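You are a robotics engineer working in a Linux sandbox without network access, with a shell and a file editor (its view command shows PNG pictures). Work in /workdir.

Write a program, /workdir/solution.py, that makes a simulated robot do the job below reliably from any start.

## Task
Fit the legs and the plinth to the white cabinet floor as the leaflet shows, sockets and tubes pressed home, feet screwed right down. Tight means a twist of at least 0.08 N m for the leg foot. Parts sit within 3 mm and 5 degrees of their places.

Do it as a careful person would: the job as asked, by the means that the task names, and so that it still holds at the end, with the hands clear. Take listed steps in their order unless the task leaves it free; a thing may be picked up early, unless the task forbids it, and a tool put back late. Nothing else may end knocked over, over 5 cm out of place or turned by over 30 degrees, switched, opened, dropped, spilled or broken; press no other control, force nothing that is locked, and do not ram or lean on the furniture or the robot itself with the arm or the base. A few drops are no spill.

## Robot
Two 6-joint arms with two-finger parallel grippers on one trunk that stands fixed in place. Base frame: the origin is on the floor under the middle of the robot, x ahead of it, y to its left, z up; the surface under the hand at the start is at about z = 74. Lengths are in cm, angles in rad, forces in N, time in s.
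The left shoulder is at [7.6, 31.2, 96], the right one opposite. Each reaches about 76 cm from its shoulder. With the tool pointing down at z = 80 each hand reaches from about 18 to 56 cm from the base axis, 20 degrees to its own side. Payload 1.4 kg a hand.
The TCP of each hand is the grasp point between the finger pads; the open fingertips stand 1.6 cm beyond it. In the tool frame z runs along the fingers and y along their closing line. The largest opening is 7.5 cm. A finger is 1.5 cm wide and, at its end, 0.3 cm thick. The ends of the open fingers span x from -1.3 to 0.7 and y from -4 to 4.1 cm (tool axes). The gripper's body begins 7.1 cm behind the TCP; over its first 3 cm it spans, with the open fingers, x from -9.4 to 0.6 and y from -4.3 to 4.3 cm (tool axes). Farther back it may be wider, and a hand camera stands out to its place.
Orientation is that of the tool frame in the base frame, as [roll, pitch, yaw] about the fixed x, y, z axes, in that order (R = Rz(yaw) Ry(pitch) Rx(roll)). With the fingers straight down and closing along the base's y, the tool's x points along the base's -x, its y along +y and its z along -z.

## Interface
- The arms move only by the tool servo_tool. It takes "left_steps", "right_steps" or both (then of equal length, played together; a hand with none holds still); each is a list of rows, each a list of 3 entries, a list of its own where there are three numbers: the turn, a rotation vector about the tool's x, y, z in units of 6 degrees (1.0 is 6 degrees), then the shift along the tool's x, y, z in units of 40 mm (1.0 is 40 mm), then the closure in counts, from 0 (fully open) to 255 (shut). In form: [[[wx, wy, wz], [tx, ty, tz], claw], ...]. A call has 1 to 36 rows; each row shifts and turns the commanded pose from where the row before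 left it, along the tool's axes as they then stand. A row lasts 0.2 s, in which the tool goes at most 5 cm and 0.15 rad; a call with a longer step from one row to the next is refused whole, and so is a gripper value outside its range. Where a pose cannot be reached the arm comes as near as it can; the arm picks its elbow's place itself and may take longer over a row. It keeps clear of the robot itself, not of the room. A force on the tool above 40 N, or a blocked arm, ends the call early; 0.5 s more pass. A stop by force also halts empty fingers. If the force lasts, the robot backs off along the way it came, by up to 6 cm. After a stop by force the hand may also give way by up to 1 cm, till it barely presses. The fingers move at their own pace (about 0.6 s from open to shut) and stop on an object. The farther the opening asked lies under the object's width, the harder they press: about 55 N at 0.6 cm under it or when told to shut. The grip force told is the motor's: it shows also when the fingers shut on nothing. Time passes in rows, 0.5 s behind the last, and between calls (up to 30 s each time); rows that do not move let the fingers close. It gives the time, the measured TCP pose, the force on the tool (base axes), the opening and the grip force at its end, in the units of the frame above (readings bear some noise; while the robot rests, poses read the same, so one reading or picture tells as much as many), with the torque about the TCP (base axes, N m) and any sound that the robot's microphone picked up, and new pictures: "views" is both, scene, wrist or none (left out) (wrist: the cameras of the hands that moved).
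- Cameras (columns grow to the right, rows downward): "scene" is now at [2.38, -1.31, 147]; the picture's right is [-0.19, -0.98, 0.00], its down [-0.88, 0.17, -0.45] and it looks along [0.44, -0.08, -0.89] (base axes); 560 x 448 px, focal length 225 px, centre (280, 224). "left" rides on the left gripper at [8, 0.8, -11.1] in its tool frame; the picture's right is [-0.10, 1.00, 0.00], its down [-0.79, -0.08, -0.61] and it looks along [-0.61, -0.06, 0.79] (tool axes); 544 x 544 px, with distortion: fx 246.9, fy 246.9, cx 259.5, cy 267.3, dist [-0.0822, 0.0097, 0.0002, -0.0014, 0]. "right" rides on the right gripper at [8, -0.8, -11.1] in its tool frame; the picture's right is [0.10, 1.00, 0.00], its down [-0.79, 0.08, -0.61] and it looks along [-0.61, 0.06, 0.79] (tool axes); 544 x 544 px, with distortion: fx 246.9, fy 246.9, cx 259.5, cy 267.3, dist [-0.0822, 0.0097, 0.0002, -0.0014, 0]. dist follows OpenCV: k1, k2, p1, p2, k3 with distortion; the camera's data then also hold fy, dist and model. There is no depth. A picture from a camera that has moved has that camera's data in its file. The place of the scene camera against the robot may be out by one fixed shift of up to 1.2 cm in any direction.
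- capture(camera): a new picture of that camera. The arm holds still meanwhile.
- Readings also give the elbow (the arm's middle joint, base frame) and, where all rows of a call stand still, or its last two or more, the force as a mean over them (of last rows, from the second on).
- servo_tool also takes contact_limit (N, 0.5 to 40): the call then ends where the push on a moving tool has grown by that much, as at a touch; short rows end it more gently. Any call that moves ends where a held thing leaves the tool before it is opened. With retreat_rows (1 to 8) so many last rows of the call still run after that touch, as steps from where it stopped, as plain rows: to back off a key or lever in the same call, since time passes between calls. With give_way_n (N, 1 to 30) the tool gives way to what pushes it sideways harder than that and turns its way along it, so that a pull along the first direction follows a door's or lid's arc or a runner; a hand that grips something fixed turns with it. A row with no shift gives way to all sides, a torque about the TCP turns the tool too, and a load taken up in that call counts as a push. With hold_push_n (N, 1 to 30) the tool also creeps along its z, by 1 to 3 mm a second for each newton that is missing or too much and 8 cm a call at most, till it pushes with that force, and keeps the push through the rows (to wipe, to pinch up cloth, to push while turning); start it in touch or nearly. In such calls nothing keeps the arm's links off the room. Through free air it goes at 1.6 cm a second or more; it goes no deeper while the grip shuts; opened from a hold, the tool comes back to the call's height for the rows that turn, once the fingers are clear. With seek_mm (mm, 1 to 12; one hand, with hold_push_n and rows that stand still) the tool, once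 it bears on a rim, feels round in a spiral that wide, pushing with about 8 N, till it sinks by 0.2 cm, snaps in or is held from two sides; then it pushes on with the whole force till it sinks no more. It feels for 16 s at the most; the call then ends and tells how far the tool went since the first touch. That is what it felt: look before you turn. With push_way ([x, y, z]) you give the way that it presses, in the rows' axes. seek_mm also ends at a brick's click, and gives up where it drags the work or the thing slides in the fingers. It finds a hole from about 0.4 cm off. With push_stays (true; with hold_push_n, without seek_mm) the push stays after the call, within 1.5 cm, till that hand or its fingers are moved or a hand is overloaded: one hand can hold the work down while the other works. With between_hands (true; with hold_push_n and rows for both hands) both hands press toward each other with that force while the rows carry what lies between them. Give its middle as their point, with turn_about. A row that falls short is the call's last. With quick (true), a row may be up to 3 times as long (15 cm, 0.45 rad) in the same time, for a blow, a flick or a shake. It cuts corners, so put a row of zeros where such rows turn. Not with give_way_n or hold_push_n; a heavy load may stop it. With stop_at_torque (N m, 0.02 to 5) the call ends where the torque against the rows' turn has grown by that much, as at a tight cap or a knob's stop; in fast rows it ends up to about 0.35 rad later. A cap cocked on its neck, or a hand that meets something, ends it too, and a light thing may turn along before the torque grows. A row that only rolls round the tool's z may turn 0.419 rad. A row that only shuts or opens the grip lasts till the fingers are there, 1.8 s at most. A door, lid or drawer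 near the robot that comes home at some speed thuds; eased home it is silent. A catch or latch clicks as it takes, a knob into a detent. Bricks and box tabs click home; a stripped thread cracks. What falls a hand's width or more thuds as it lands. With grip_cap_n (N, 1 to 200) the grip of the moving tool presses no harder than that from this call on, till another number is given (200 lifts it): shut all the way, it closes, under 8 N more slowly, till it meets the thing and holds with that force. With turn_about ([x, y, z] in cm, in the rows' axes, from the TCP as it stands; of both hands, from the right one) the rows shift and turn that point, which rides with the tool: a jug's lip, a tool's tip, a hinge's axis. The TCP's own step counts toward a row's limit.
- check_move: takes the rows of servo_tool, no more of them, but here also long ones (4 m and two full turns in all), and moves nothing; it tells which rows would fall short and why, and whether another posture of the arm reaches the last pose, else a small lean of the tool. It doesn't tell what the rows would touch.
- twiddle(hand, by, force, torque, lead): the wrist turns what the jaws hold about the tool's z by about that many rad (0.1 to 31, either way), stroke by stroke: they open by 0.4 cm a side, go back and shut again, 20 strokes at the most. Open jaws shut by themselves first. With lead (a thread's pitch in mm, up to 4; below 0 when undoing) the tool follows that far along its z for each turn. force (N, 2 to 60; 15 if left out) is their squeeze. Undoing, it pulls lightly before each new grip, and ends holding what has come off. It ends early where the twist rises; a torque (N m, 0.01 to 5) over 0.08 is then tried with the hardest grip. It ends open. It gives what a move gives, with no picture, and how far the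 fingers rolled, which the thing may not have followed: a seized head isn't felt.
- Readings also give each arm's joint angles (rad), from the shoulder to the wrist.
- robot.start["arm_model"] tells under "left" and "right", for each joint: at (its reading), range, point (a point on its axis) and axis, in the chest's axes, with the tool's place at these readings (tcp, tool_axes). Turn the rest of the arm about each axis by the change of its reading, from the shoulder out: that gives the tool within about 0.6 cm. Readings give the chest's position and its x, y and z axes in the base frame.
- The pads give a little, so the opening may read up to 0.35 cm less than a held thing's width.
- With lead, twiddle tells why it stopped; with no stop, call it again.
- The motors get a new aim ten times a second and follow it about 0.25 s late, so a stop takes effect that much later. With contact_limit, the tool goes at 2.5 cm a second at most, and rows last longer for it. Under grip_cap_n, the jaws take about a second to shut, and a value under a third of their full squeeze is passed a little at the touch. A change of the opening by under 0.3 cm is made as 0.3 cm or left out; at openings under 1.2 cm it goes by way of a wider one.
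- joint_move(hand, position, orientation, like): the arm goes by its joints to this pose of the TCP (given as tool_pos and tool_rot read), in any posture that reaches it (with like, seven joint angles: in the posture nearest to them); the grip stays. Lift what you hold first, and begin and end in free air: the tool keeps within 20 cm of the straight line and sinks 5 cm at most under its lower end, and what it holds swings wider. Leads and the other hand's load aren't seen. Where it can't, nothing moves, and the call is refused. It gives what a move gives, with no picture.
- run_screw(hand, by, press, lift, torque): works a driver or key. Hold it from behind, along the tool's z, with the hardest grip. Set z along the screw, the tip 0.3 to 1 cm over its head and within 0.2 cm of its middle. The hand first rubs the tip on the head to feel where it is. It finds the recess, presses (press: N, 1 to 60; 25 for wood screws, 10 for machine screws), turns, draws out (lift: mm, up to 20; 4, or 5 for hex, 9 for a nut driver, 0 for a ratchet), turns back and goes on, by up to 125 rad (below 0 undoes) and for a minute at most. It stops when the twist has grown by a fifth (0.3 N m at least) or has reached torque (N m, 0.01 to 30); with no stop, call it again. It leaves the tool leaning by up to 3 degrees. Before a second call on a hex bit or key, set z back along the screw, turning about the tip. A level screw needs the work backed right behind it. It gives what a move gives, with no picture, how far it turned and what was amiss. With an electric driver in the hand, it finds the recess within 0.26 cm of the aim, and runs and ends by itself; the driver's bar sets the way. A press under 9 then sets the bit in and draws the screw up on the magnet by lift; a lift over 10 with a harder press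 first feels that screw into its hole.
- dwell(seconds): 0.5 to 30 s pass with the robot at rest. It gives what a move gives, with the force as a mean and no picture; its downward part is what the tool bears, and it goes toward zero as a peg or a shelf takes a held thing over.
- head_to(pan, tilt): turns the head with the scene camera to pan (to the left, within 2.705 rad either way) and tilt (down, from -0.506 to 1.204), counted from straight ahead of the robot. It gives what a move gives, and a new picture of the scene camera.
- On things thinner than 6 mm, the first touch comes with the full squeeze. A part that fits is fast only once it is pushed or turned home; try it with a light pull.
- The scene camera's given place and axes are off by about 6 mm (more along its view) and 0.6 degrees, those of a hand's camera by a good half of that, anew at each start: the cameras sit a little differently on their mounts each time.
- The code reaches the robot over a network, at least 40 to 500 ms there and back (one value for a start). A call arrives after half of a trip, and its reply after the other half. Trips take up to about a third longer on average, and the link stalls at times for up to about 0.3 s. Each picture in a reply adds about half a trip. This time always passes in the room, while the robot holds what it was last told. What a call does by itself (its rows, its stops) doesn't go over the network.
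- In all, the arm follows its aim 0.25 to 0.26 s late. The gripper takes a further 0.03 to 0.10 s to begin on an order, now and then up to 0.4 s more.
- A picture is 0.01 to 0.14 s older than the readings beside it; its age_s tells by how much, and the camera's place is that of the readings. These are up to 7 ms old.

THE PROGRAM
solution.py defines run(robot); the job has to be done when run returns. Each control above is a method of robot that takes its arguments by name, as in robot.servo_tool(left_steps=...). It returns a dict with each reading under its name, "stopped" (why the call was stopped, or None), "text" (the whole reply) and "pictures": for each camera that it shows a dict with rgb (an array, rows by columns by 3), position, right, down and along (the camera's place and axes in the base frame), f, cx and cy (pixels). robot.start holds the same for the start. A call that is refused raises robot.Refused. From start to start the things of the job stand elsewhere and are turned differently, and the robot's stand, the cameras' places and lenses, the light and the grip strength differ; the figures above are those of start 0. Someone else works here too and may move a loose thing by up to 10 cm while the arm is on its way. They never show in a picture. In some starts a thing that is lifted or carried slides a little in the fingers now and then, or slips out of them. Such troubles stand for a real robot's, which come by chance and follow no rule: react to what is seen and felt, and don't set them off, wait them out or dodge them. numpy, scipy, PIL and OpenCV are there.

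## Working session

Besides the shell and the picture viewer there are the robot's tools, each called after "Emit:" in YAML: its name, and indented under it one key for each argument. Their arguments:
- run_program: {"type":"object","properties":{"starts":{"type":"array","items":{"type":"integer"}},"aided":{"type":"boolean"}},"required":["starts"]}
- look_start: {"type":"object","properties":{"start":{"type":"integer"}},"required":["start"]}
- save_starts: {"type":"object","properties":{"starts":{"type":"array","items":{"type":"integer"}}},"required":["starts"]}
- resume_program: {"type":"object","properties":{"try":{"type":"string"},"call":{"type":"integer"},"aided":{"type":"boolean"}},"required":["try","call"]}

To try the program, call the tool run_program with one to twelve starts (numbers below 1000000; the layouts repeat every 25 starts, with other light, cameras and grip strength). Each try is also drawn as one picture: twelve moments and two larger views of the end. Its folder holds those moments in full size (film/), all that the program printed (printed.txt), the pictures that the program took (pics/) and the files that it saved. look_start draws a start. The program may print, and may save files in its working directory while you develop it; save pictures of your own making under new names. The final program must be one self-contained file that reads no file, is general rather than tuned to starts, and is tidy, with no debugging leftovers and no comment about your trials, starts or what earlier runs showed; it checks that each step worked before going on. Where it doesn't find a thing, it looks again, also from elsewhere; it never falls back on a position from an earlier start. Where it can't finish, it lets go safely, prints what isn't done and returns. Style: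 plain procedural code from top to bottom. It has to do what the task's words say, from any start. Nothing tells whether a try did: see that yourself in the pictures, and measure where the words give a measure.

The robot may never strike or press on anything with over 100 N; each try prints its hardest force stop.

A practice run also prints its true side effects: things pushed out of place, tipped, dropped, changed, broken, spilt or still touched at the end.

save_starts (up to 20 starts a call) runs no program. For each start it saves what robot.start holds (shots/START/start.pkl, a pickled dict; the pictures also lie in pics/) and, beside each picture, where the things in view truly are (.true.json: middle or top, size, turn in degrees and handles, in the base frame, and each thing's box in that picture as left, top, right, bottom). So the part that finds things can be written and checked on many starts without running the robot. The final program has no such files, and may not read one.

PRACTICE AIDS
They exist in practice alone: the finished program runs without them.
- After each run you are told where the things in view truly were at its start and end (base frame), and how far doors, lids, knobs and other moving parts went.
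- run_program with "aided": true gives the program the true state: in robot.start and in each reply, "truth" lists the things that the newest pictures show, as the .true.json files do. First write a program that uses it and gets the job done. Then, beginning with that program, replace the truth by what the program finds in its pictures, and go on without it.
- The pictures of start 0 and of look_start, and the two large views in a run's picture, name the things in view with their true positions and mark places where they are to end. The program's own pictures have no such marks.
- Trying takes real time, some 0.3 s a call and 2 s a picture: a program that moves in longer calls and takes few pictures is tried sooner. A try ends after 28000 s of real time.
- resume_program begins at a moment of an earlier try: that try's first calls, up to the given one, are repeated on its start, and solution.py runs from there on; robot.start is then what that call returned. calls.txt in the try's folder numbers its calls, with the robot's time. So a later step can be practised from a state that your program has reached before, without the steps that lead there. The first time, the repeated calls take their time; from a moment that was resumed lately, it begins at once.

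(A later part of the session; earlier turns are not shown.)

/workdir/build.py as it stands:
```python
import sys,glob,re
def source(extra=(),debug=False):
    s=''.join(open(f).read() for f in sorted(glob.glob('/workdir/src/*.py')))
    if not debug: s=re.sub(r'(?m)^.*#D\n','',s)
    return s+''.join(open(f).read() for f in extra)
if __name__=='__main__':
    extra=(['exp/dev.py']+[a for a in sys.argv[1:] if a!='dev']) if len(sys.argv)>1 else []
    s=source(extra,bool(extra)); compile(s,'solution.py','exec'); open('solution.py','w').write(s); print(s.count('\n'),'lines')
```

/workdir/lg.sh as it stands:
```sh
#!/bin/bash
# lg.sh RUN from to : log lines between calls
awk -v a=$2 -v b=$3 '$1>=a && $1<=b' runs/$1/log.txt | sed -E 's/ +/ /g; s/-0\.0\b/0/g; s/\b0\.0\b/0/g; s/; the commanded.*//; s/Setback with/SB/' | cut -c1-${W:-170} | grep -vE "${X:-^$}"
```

```bash
cd /workdir && ls && W=150 ./lg.sh 056_start141 1068 1300 | head -120
```

```text
body.py
build.py
cal.py
cal2.py
cal3.py
cams.py
cond.sh
cy.py
det.py
diag.py
dr.py
dt.py
ed.py
exp
fp.py
ih.py
ih2.py
ih3.py
ih4.py
jq.py
landstat.py
lay.pkl
lay.py
leanstat.py
lg.sh
mdata.py
mem.py
mfeat.py
mk.sh
mk2.sh
mock.py
mock2.py
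mont.py
mouth.txt
off.py
pics
pl.py
pl2.py
pl2.sh
plA.txt
plB.txt
plot.py
plruns.txt
pm.py
poses.pkl
rp.py
runs
s1.txt
s2.txt
sb.sh
sg.py
shots
show.py
shp.py
shp2.py
simplan.py
slips.py
socks.py
solution.py
solution_044.py
solution_047.py
solution_053.py
src
src_bak10
src_bak11
src_bak12
src_bak13
src_bak14
src_bak15
src_bak16
src_bak17
src_bak18
src_bak19
src_bak4
src_bak5
src_bak6
src_bak7
src_bak8
src_bak9
start0
t.py
t133.py
t159.py
tw.py
v
watch.py
why.py
why2.py
zv.py
1070 2680 take plinth board [ -0. -42. 5.] right slant 30 moves 1 cost 8
1070 2680 clear by 1 [0.76 1.71]
1073 2689 close v181 0.50 cover 0.57 cal 0 0.71 3 [-4.4 -0.7 -0.1 | 0 0 0.4] <-3.3 -1.7 -0.1 y-180 t0/0>
1075 2694 short [1.0 0.2 4.3 | -0.1 -0.2 -0.1]
1077 2697 shut 1.47 [0.9 0.5 0.2 | -0.1 0 0.3]
1080 2706 in hand v182 cal 0 0.84 2 0.92 0.91 0.89 ('[-0.3 0 -0.2 | 0 0.7 -0.4]', '<0.1 -3.4 0.3 y-90 t0/1>')
1080 2706 hover slant 30 v182 q [ 0.23 0.91 -0.64 1.24 0.55 -1.32]
1082 2712 let go [2.53 2.53 2.53 2.53 2.53 2.53 2.53] 5.9
1084 2716 STANDS [(array([-2.7, 0.4, 6.7]), -90.0, 0)]
1092 2738 TIPPED [(array([-4.2, 0.4, 6.6]), -90.0, 18)]
1103 2771 tipped [-3. 0.4 1.8] [ 0. -19. 0.] 188/292 <0.3 0 -0.2 y-90 t18/19>
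1103 2771 right right cost 1.2 slant 30 [-5.04 -0.6 9.09] [-1.2 -0.6 9.3]
1110 2798 righted 1.5 [-3.6 0 -0.6 | 0.2 0.9 0] <5.5 0 0 y-90 t1/0>
1113 2803 NOW [(array([-2.1, 0.4, 6.7]), -90.0, 0)]
1120 2820 TIPPED [(array([-0.2, 0.4, 6.8]), -91.0, 22)]
1131 2856 tipped [-2.3 0.64 2.35] [ 0.17 20. -0.99] 603/706 <0 2.0 0 y-91 t22/20>
1131 2856 right right cost 5.3 slant 50 [ 1.39 -1.43 9.05] [-1.2 -1.36 9.3 ]
1138 2885 righted 1.5 [0.7 -0.4 0.8 | 0.3 0.1 -0.3] <0.5 2.4 0 y-90 t0/0>
1141 2890 NOW [(array([-1.6, 0.4, 6.7]), -90.0, 0)]
1145 2907 clip 0 v190 2 yaw -6 merit 29.3 <0.5 -0.7 -1.0 y-94 t2/0>
1145 2907 fine yaw -5
1150 2926 clip 1 v192 2 yaw 3 merit 22.7 <-1.5 -1.7 0 y-90 t0/0>
1150 2926 fine yaw 1
1150 2926 fork left 15 70 1.9 cost 4.5
1152 2934 fork right 32 60 1.1 cost 9.1
1156 2943 see v194 0.67 5.85 3.31 3.44 [0.6 -2.3 -0.3 | 0 -0.1 0] seat [-104.9 4.1 -0.3 | 0 -0.1 0] <1.0 0 -0.3 y-90 t0/0>
1161 2956 see v196 0.69 5.88 2.77 3.3 [-0.5 0.7 0.6 | 0 0.5 -0.4] seat [-105.5 4.7 0.3 | 0 0.4 -0.4] <0.9 -0.3 0.3 y-90 t0/0>
1162 2961 bear [-2. 0.47 14.8 ] [-0.7 0.3 -1.0 | -1.2 -0.1 0.1] [2.02, 2.3] [6.1, -5.3]
1162 2961 see v198 0.67 5.5 3.21 3.66 [0.7 -0.4 -0.1 | -0.2 -0.1 -0.1] seat [-105.5 4.7 128.9 | -1.4 -0.3 0] <1.3 -0.2 -0.1 y-90 t2/1>
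1163 2966 bear [ 9.75 0. 14.8 ] [1.6 2.9 4.6 | 0.5 -1.1 -1.1] [2.02, 2.21] [5.1, -5.2]
1163 2966 see v200 0.69 5.71 3.47 3.18 [-1.4 1.8 -0.4 | 0.3 1.0 0.1] seat [12.2 4.7 134.2 | 0.9 -0.1 -0.9] <2.1 -0.1 -0.8 y-91 t1/1>
1164 2971 bear [9.75 0. 6.85] [-1.2 -2.5 0.4 | -1.1 -0.6 0.9] [1.95, 2.21] [7.2, -4.5]
1164 2971 see v202 0.66 5.31 3.64 3.06 [0.2 -0.5 1.1 | -0.1 0.2 0.2] seat [10.9 -3.0 52.0 | -1.2 -2.4 1.1] <1.8 0.1 0.1 y-89 t3/3>
1165 2973 bear [9.25 0. 5.65] [-1.6 -1.2 -0.1 | 0.1 -0.2 0.2] [1.89, 2.21] [6.9, -7.0]
1166 2975 bear [8.15 0. 5.45] [6.0 -0.8 3.1 | 0.2 -1.7 0.3] [1.89, 2.21] [0.2, -10.7]
1167 2978 bear [8.15 0. 3.15] [5.3 -0.6 3.9 | 0.8 -1.4 0] [1.92, 2.21] [5.2, -1.4]
1167 2978 see v204 0.59 5.38 3.52 3.77 [-0.3 0.5 -0.4 | 0 -0.3 0.1] seat [1.0 -0.1 16.9 | 0.8 -3.7 0.1] <0.9 1.2 0.1 y-90 t4/4>
1168 2980 bear [8.55 0. 2.6 ] [-0.7 0.2 -0.5 | -0.2 -0.2 0.3] [1.89, 2.21] [7.4, -1.0]
1169 2982 bear [8.55 0. 1.2 ] [1.6 -2.7 5.6 | 0.2 -0.8 0.2] [1.89, 2.21] [10.6, -4.2]
1169 2982 see v206 0.59 5.22 2.73 3.52 [-0.3 1.0 0.1 | -0.2 0.4 0.1] seat [1.3 -1.6 -0.3 | 0 -0.4 0.4] <1.0 1.4 -0.3 y-90 t1/0>
1170 2985 bear [8.55 0.13 2.6 ] [1.5 -0.5 0.8 | -0.2 -0.5 0.3] [1.86, 2.21] [-0.1, -10.1]
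1171 2987 bear [8.55 0.13 1.2 ] [1.5 -0.6 5.8 | 0 -0.5 0.2] [1.86, 2.21] [6.1, -4.6]
1171 2987 see v208 0.61 5.33 3.42 3.25 [-0.4 -0.3 0 | 0.3 -0.2 -0.2] seat [1.1 0.4 -0.1 | 0.2 -0.6 0.1] <0.6 0.2 -0.1 y-90 t1/1>
1174 2993 see v210 0.61 5.38 3.43 3.27 [0.5 0.3 -0.2 | -0.2 0.6 -0.2] seat [1.6 0.7 -0.4 | 0 0 -0.1] <0.6 0.6 -0.4 y-90 t0/0>
1174 2993 clear by 1 [0.18 1.18]
1180 3014 back v211 0.80 cal 0.81 [-12. 1. 28.] [2.3 -0.5 -1.3 | 0 -0.5 -0.1] <0.9 -0.6 -1.3 y-90 t0/0>
1180 3014 back v212 0.81 cal 0.80 [-21. 2. 27.] [2.4 -1.2 -1.1 | 0 -0.4 -0.1] <1.1 -1.2 -1.0 y-90 t0/0>
1188 3031 leg 0 v215 3 lean [-2.7 0.5] sd [0.2 0.3] <2.0 -1.0 -0.4 y-98 t2/0>
1191 3036 tips slant -30 mouth 0
1194 3042 6N [-2.3 -0.2 3.3 | -0.1 0.5 -0.1] 7.8 2.02
1195 3044 14N [-2.3 1.2 4.3 | -0.1 -0.1 0.1] 13.3 2.02
1196 3045 20N [-2.0 -0.2 1.7 | -0.2 -0.4 0] 21.7 2.02
1197 3046 25N [-2.5 -1.8 -2.4 | -0.2 0.3 -0.2] 23.3 2.02
1198 3048 29N [-2.2 -2.3 -1.5 | -0.1 0 -0.2] 28.4 2.02
1199 3049 32N [-2.0 -2.2 -1.3 | -0.2 0.1 -0.2] 27.2 2.02
1201 3053 PRESSED 0 right S0 z2.4 t0 F0 [ 0 1 101] S1 z2.4 t0 F1 [ 0 1 101] S2 z2.5 t0 F2 [ 0 1 102] S3 z2.5 t0 F3 [ 0 1 102]
1201 3053 leg 1 v215 3 lean [-0.2 -0.3] sd [0.3 0.3] <0 -1.0 0.3 y129 t0/0>
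1201 3053 leg 2 v215 3 lean [-0.2 0.1] sd [0.1 0.1] <0 -1.0 -0.8 y120 t0/0>
1201 3053 leg 3 v215 3 lean [ 0.1 -0.3] sd [0.2 0.2] <0 -1.0 -0.8 y-60 t0/0>
1207 3064 leg 0 v217 2 lean [-1. -0.5] sd [0.2 0.2] <0 -1.0 0.6 y-98 t0/0>
1208 3069 All parts are fitted.
1208 3069 END S0 z2.4 t0 F0 [ 0 1 101] S1 z2.4 t0 F1 [ 0 1 101] S2 z2.5 t0 F2 [ 0 1 102] S3 z2.5 t0 F3 [ 0 1 102]
```

```bash
cd /workdir && cp -r src src_bak20 && cat mk.sh && (time timeout 400 ./mk.sh 3 12 2>&1 | tail -30); python3 build.py && grep -c '' solution.py && grep -n '#D\|DEV\|Spy\|truth' solution.py | head; python3 -m pyflakes solution.py 2>&1 | head; cp solution.py solution_057.py
```

```text
#!/bin/bash
# mock runs on two processors, condensed
L=("$@"); [ ${#L[@]} = 0 ] && L=(`seq 0 24`); n=$(( (${#L[@]}+1)/2 ))
(python3 mock.py ${L[@]:0:$n} > v/m1.txt 2>&1 & python3 mock.py ${L[@]:$n} > v/m2.txt 2>&1; wait); cat v/m1.txt v/m2.txt > v/mock.txt
sed -E "s/ \((rig|lef)[^)]*\)//g; s/ [STCFB][rl][0-9]+\/([0-9]|[12][0-9])(>[0-9]+)?\b//g; s/'//g; s/, follow, send//" v/mock.txt | uniq -c | sed -E 's/^ +1 //' | cut -c1-250 | head -${N:-80}
3 [ 44.5 -14. ]  
     14    Setback in checking the legs: leg 1 is not seen in its place 
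   Not done: leg 1 upright, leg 2 upright, leg 3 upright, leg 4 upright 18s/1346
12 [ 39.5 -19. ] [4, 4, 2, 3] 
   Setback with leg foot 4: there is no leg foot that can be taken 
      7    Setback in checking the legs: leg 4 is not seen in its place 
   Setback with leg foot 4: there is no leg foot that can be taken 
      7    Setback in checking the legs: leg 4 is not seen in its place 
   Setback with leg foot 4: there is no leg foot that can be taken 
      7    Setback in checking the legs: leg 4 is not seen in its place 
   Setback with leg foot 4: there is no leg foot that can be taken 
      7    Setback in checking the legs: leg 4 is not seen in its place 
   Setback with leg foot 4: there is no leg foot that can be taken 
      7    Setback in checking the legs: leg 4 is not seen in its place 
   Setback with leg foot 4: there is no leg foot that can be taken 
      7    Setback in checking the legs: leg 4 is not seen in its place 
   Setback with leg foot 4: there is no leg foot that can be taken 
      7    Setback in checking the legs: leg 4 is not seen in its place 
   Setback with leg foot 4: there is no leg foot that can be taken 
      7    Setback in checking the legs: leg 4 is not seen in its place 
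   Setback with leg foot 4: there is no leg foot that can be taken 
      7    Setback in checking the legs: leg 4 is not seen in its place 
   Setback with leg foot 4: there is no leg foot that can be taken 
   Not done: leg foot 4, plinth board 1 18s/1221
2765 lines
2765
python3.13: No module named pyflakes
real	0m18.880s
user	0m35.350s
sys	0m1.145s
```

```bash
cd /workdir && cat src/z_run.py && grep -n "def leg_tilt" -A75 src/*.py | cut -d- -f3- | head -190
```

```text
# ---------------------------------------------------------------- the job

def seated(kind, leg):
    return next((thing for thing in job.things if thing.kind is kind and thing.seat == leg), None)


def steps_left():
    return [(kind, leg) for kind in SMALL_PARTS + [PLINTH] for leg in range(kind.count)
            if not (seated(kind, leg) and seated(kind, leg).fast)]


def fit_part(kind, leg):
    if kind is PLINTH:
        return fit_plinth()
    skill, finish = {SOCKET: (set_socket, press_home), TUBE: (set_tube, press_home),
                     CLIP: (set_clip, press_home), FOOT: (set_foot, screw_down)}[kind]
    job.heard = ""
    thing = seated(kind, leg) or set_part(kind, leg, skill)
    if not thing.fast:
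        finish(thing)


def sunk(arm):
    """Whether the load has already gone into a seat."""
    kind, place = arm.load.kind, spot(load_pose(arm))
    return norm((LEGS - place)[:, :2], axis=1).min() < 0.6 and place[2] < kind.home + kind.entry - 0.3


def free_hands():
    """Let go safely of whatever the hands hold, and draw them up."""
    job.squeeze = 200
    for arm in job.arms:
        arm.thrust = 0
        if arm.opening < 0.12:
            arm.load = None
        if arm.load and sunk(arm):
            let_go(arm, HOVER + 4)
        elif arm.load:
            set_aside(arm)
        elif job.bench and not parked(arm):
            set_fingers(arm, arm.opening + 1.0, 3)
            follow(arm, upward_path(arm, max(14 - tool_pose(arm)[2, 3], 0)), rest=0)


def recover(kind, leg, thorough):
    """After a setback: free the hands and find out anew where things are."""
    busy = [arm for arm in job.arms if not parked(arm)]
    place = spot(tool_pose(busy[0])) if busy else LEGS[leg]
    for arm in busy:
        arm.shunned.append(arm.motor)
    free_hands()
    if kind is PLINTH:
        if missing(PLINTH) or thorough:
            job.things = [thing for thing in job.things if thing.kind is not PLINTH]
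            views = [scene_view()]
            look_at(place * [1, 1, 0] + plane_grid(*[np.arange(-12, 13, 6)] * 2, 3).reshape(-1, 3), Z, 32, views, 3)
            pose = find_tipped_plinth(views)
            pose = find_plinth(views) if pose is None else pose
            job.things += [] if pose is None else [make_thing(PLINTH, pose)]
        return
    views = []
    if not seated(kind, leg) and norm((place - LEGS[leg])[:2]) < 6:
        job.things = [thing for thing in job.things if thing.seat is not None or norm((middle(thing) - LEGS[leg])[:2]) > 3]
        job.things.append(make_thing(kind, seats(kind, leg)[0]))
        look_at(LEGS[[leg]] + (kind.home + kind.height) * Z, Z, 14, views, 2)
        job.things[-1].fast = kind is not FOOT and "snap" in job.heard
        below = seated(SOCKET if kind is TUBE else TUBE, leg)
        if not inspect(job.things[-1], leg, views) and below and "pop" in job.heard and not inspect(below, leg, views):
            raise Setback(f"the {below.kind.name} has come off")
    if not seated(kind, leg):
        if missing(kind):
            survey(views, place, 14)
        if missing(kind) or thorough:
            survey(views + [scene_view()])
        if thorough:
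            make_way(loose(kind))
        if kind in (CLIP, FOOT):
            straighten([leg])


def persist(kind, leg):
    """Work at one step till another one is due. Each setback brings a fresh look and a plan that may be tighter."""
    for arm in job.arms:
        arm.shunned = []
    for attempt in range(10):
        job.leeway = min(0.4 + 0.1 * attempt, 0.8)
        try:
            if attempt:
                recover(kind, leg, thorough=attempt % 3 == 0)
            fit_part(kind, leg)
        except Setback as why:
            print(f"Setback with {kind.name} {leg + 1}: {why}")
        if steps_left()[:1] != [(kind, leg)]:
            return True
    return False


def work():
    for _ in range(len(steps_left()) + 6):
        if not steps_left() or not persist(*steps_left()[0]):
            break
    undone = [f"{kind.name} {leg + 1}" for kind, leg in steps_left()]
    undone = undone or [f"leg {leg + 1} upright" for leg in straighten(range(len(LEGS)))]
    for _ in range(3):
        try:
            if undone:
                free_hands()
            for arm in job.arms:
                park(arm)
        except Setback as why:
            print(f"Setback in clearing the hands: {why}")
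    print("Not done: " + ", ".join(undone) if undone else "All parts are fitted.")


def run(robot):
    robot = Spy(robot)  #D
    vars(job).update(robot=robot, things=[], bench=[], whites={}, heard="", squeeze=200, rakings=0, leeway=0.4,
                     dice=np.random.default_rng(0))
    job.arms = [make_arm("left", 1), make_arm("right", -1)]
    for _ in range(3):
        try:
            first_look()
        except Setback as why:
            print(f"Setback in looking round: {why}")
        else:
            return work()
    print("Not done: no part is fitted.")
src/k_job.py:174:def leg_tilt(leg, views):
    """The turn by which a leg leans on its socket's pegs, by all views that show it well."""
    steps, known, wanted = spread([0.1, 0.1, 0.05], [3, 3, 0]), np.zeros((2, 2)), np.zeros(2)
    for view in views:
        edges = np.vstack([seen_edges(view, part.kind, part.pose, [part]) for part in leg_parts(leg)])
        amounts, share, information = align(view, edges, LEGS[leg] + FLOOR_TOP * Z, steps, 0.9)
        weight = (share > 0.5) * np.linalg.inv(np.linalg.inv(information)[3:, 3:])
        known, wanted = known + weight, wanted + weight @ amounts[3:]
    if np.linalg.eigvalsh(known).min() < 25:
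        raise Setback(f"leg {leg + 1} is not seen in its place")
    tilt = (np.linalg.solve(known, wanted) @ steps[3:])[3:]
    print(f'  leg {leg} v{DEV.n - 1} {len(views)} lean', (np.cross(tilt, 94 * Z)[:2]).round(1), 'sd', (np.diag(np.linalg.inv(known)) ** 0.5 * 4.9).round(1), versus(leg_parts(leg)[-1].kind, leg_parts(leg)[-1].pose))  #D
    return tilt


def press_upright(leg, tilt):
    top, base = leg_parts(leg)[-1], shift(LEGS[leg] + FLOOR_TOP * Z)
    seat, top.pose = top.pose, shift(SOCKET.high[0] * norm(tilt) * Z) @ base @ turn(tilt) @ inv(base) @ top.pose
    try:
        press_on(top)
    finally:
        top.pose = seat


def straighten(legs):
    """Work on a leg may lever its socket out a little. Press those that lean home again; gives the legs that still do."""
    legs = list(legs)
    for _ in range(7):
        try:
            free_hands()
            views, tops = [], [spot(top.pose, top.kind.height * Z) for *_, top in map(leg_parts, legs)]
            look_at(np.vstack([tops, LEGS[legs] - 2.4 * np.sign(LEGS[legs]) + 2.2 * Z]), Z, 24, views, 3)
            for leg in legs[:]:
                tilt = leg_tilt(leg, views)
                if norm(tilt) > 0.9 * DEG:
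                    press_upright(leg, tilt)
                else:
                    legs.remove(leg)
        except Setback as why:
            print(f"Setback in checking the legs: {why}")
        if not legs:
            break
    return legs


def plan_stroke(foot):
    """The arm, its grasp and the angles of the longest easy stroke that turns a foot clockwise."""
    angles = np.arange(36) * -10 * DEG
    best = Record(merit=0)
    for arm, slant in product(job.arms, np.arange(-40, 51, 5) * DEG):
        grasp = shift(2.8 * Z) @ turn(Y, -slant) @ DOWN @ shift([0.3, 0, -0.4])
        poses = shift(spot(foot.pose)) @ turn(Z, angles) @ grasp
        costs = strain(arm, shift((FOOT.home - foot.pose[2, 3]) * Z) @ poses, 4.0)
        costs = with_crowding(costs, arm, poses, 7.0, all_but(foot))
        for first, count in product(range(36), range(4, 21)):
            span = np.take(costs, range(first, first + count), mode="wrap")
            merit = (count - 1) / (count + 6) / (1 + 0.1 * span.max() + 0.1 * span.mean() + 0.05 * parked(arm))
            if merit > best.merit:
                best = Record(merit=merit, arm=arm, grasp=grasp, angles=angles[first] + angles[[0, count - 1]])
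    if not best.merit:
        raise Setback("no hand can turn the foot")
    return best.arm, best.grasp, best.angles


def stroke_path(arm, place, grasp, first, last, lead=0.0):
    """Postures that take a grasp round a foot from one angle to another, rising by lead in each turn."""
    speeds = np.minimum(*[np.arange(1, abs(first - last) / 0.13 + 4)[::way] for way in (1, -1)]).clip(0, 3)
    turned = (last - first) * np.r_[0, np.cumsum(speeds) / speeds.sum()]
    path = posture(arm, shift(np.outer(turned / (2 * np.pi) * lead, Z)) @ place @ turn(Z, first + turned) @ grasp, -0.1)
    if np.isnan(path).any():
        raise Setback("a pose is out of reach")
    return path


def screw_down(foot):
    """Turn a foot stroke by stroke, till it is right down and has twice withstood a firm twist.
```

```bash
cd /workdir && cat mock.py | head -150
```

```text
import build,pickle,json,time,sys,glob,builtins,traceback
exec(build.source(['exp/dev.py'],True))
V='-v' in sys.argv
out=[]
def print(*a):
    s=' '.join(map(str,a))
    if V: builtins.print(s)
    elif s.startswith('take'): w=s.split(); out.append(w[2][0].upper()+w[-7][0]+w[-5]+'/'+w[-1])
    elif 'hover slant' in s: out[-1]+='>'+s.split()[2]
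    elif 'stroke' in s or 'fork' in s or 'drag' in s: out.append('('+' '.join(w[:3] for w in s.split()[1:] if w not in('slant','span','cost'))+')')
    elif 'Setback' in s or 'HIT' in s or 'DETOUR' in s or s.startswith('Not'): out.append('\n   '+s)
DAMPING=DAMPING*0
def motor_command(arm,q,way,effort): return q-arm.errors[:6]
def true_angles(arm,errors): return arm.motor+errors[:6]
def play(moves,picture=False):
    for arm,c in moves.items():
        c=np.array(c); assert np.isfinite(c).all()
        c=np.clip(c,LOWEST,HIGHEST); DEV.clock+=(.2*len(command_rows(arm.command,c))+.75)/len(moves)
        arm.opening=arm.width-.08 if arm.load else 7.5*(1-arm.claw/255)
        if job.squeeze==20: arm.opening=max(arm.opening,arm.width)
        if arm.claw<255 or arm.load:
            th=job.things+job.bench; g=arm_gaps(arm,c+arm.errors[:6],arm.opening,th,bool(arm.load)).min(1)
            g0=arm_gaps(arm,c+arm.errors[:6],arm.opening,th).min(1)
            by=[f.name for f in traceback.extract_stack()[-6:-1]]
            if g0.min()<-.15 and not {'bear','carry','press','drag_nearer'}&set(by) or g.min()<-.15 and 'travel' in by: print('HIT',th[g.argmin()].kind.name,g.min().round(1),by)
        arm.command=arm.motor=c[-1]; arm.q=true_angles(arm,arm.errors)
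        if 'press' in [f.name for f in traceback.extract_stack()] and (not arm.load or '-t' not in sys.argv): job.heard+='snap'
def take_up_command(arm): pass
def holds(arm): return True
def hand_view(arm): return None
def close_look(arm,thing): return True
def look_in_hand(arm): pass
def judge_mouth(*a): return False
def survey(*a): pass
def scene_view(): pass
def look_at(*a): pass
def fit(view,kind,pose,spread,ignore=()):
    pose=pose.copy()
    if kind is FOOT:
        pose[2,3]=9.6 if ignore[0].seat is None else max(pose[2,3]-.15,FOOT.home)
        for a in job.arms: a.reply[a.name+'_moment']=[0,0,.3*(pose[2,3]==FOOT.home)]
    else: pose[2,3]=kind.home
    return pose,.8
def plinth_note(*a): pass
def square_clip(c): pass
def see_plinth(p): p.pose=shift(Z*max(1.8-p.pose[2,3],0))@p.pose
def setup(s):
    th={}
    for f in glob.glob(f'shots/{s%25}/pics/*.true.json'):
        for t in json.load(open(f))['things']: th[(t['name'],tuple(t['centre']))]=t
    pl=[t for t in th.values() if t['name']=='plinth board'][0];F=np.array([pl['centre'][0]+.5,pl['centre'][1]+41.6,74])
    vars(job).update(robot=SimpleNamespace(start=pickle.load(open(f'shots/{s%25}/start.pkl','rb')),Refused=KeyError),heard='',rakings=0,squeeze=200,dice=np.random.default_rng(0),base=shift(-F));job.arms=[make_arm('left',1),make_arm('right',-1)]
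    rng=np.random.default_rng(s)
    for a in job.arms:
        a.shoulder=shift(-F)@a.root; a.errors[:12]+=rng.normal(size=12)*ERROR_SPREAD[:12]*np.r_[np.ones(6),.3,.3,.3,.5,.5,.5]
        a.q=rest_posture(a);a.motor=a.command=a.q-a.errors[:6]
    job.things=[true_thing(t,F) for t in th.values() if t['name'] in KINDS];job.bench=true_bench(F);DEV.clock=0
    for t in loose(FOOT):
        if lean(t.pose)>.1:
            d=middle(t)-[-8,-28.5,0];k=abs(d[:2]).argmax();a=np.arctan2(*(np.eye(2)[k]*np.sign(d[k]))[::-1])+(s>=25)*rng.normal()*.5
            t.pose=shift(middle(t)*[1,1,0])@turn(Z,a)@resting(FOOT,(58,0))[0]
    return F
if __name__=='__main__':
    for s in [int(a) for a in sys.argv[1:] if a[0]!='-'] or range(25):
        F=setup(s);out.clear();t0=time.time();n=[len(loose(k)) for k in SMALL_PARTS]
        try: work()
        except Exception: out.append('\n'+traceback.format_exc()[-700:])
        builtins.print(s,F[:2],n if n!=[4,4,2,4] else '',' '.join(out),'%.0fs/%.0f'%(time.time()-t0,DEV.clock),flush=True)
```

```bash
cd /workdir && sed -i 's/^def square_clip(c): pass/def square_clip(c): pass\ndef leg_tilt(leg,views): return np.zeros(3)/' mock.py && timeout 400 ./mk.sh 3 7 18 21 2>&1 | tail -12; cmp solution.py solution_057.py && echo same
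```

```text
3 [ 44.5 -14. ]  17s/1293
7 [ 54.5 -14. ]  (leg tub [20 24. 2.] by [-4 3.] tur -46 60 ope 0.0 20) () Tl50/30 (leg tub [24 33. 2.] by [-4 -2. tur 0 65 ope 0.0 32) () (leg tub [22 33. 2.] by [-5 -1. tur 49 55 ope 0.0 19) () (pli cli [ 20. -36 2.] by [-7 2.] tur 0 52 ope 0.0 17)
18 [49.5  1. ]  17s/1298
21 [ 44.5 -14. ]  20s/1358
same
```

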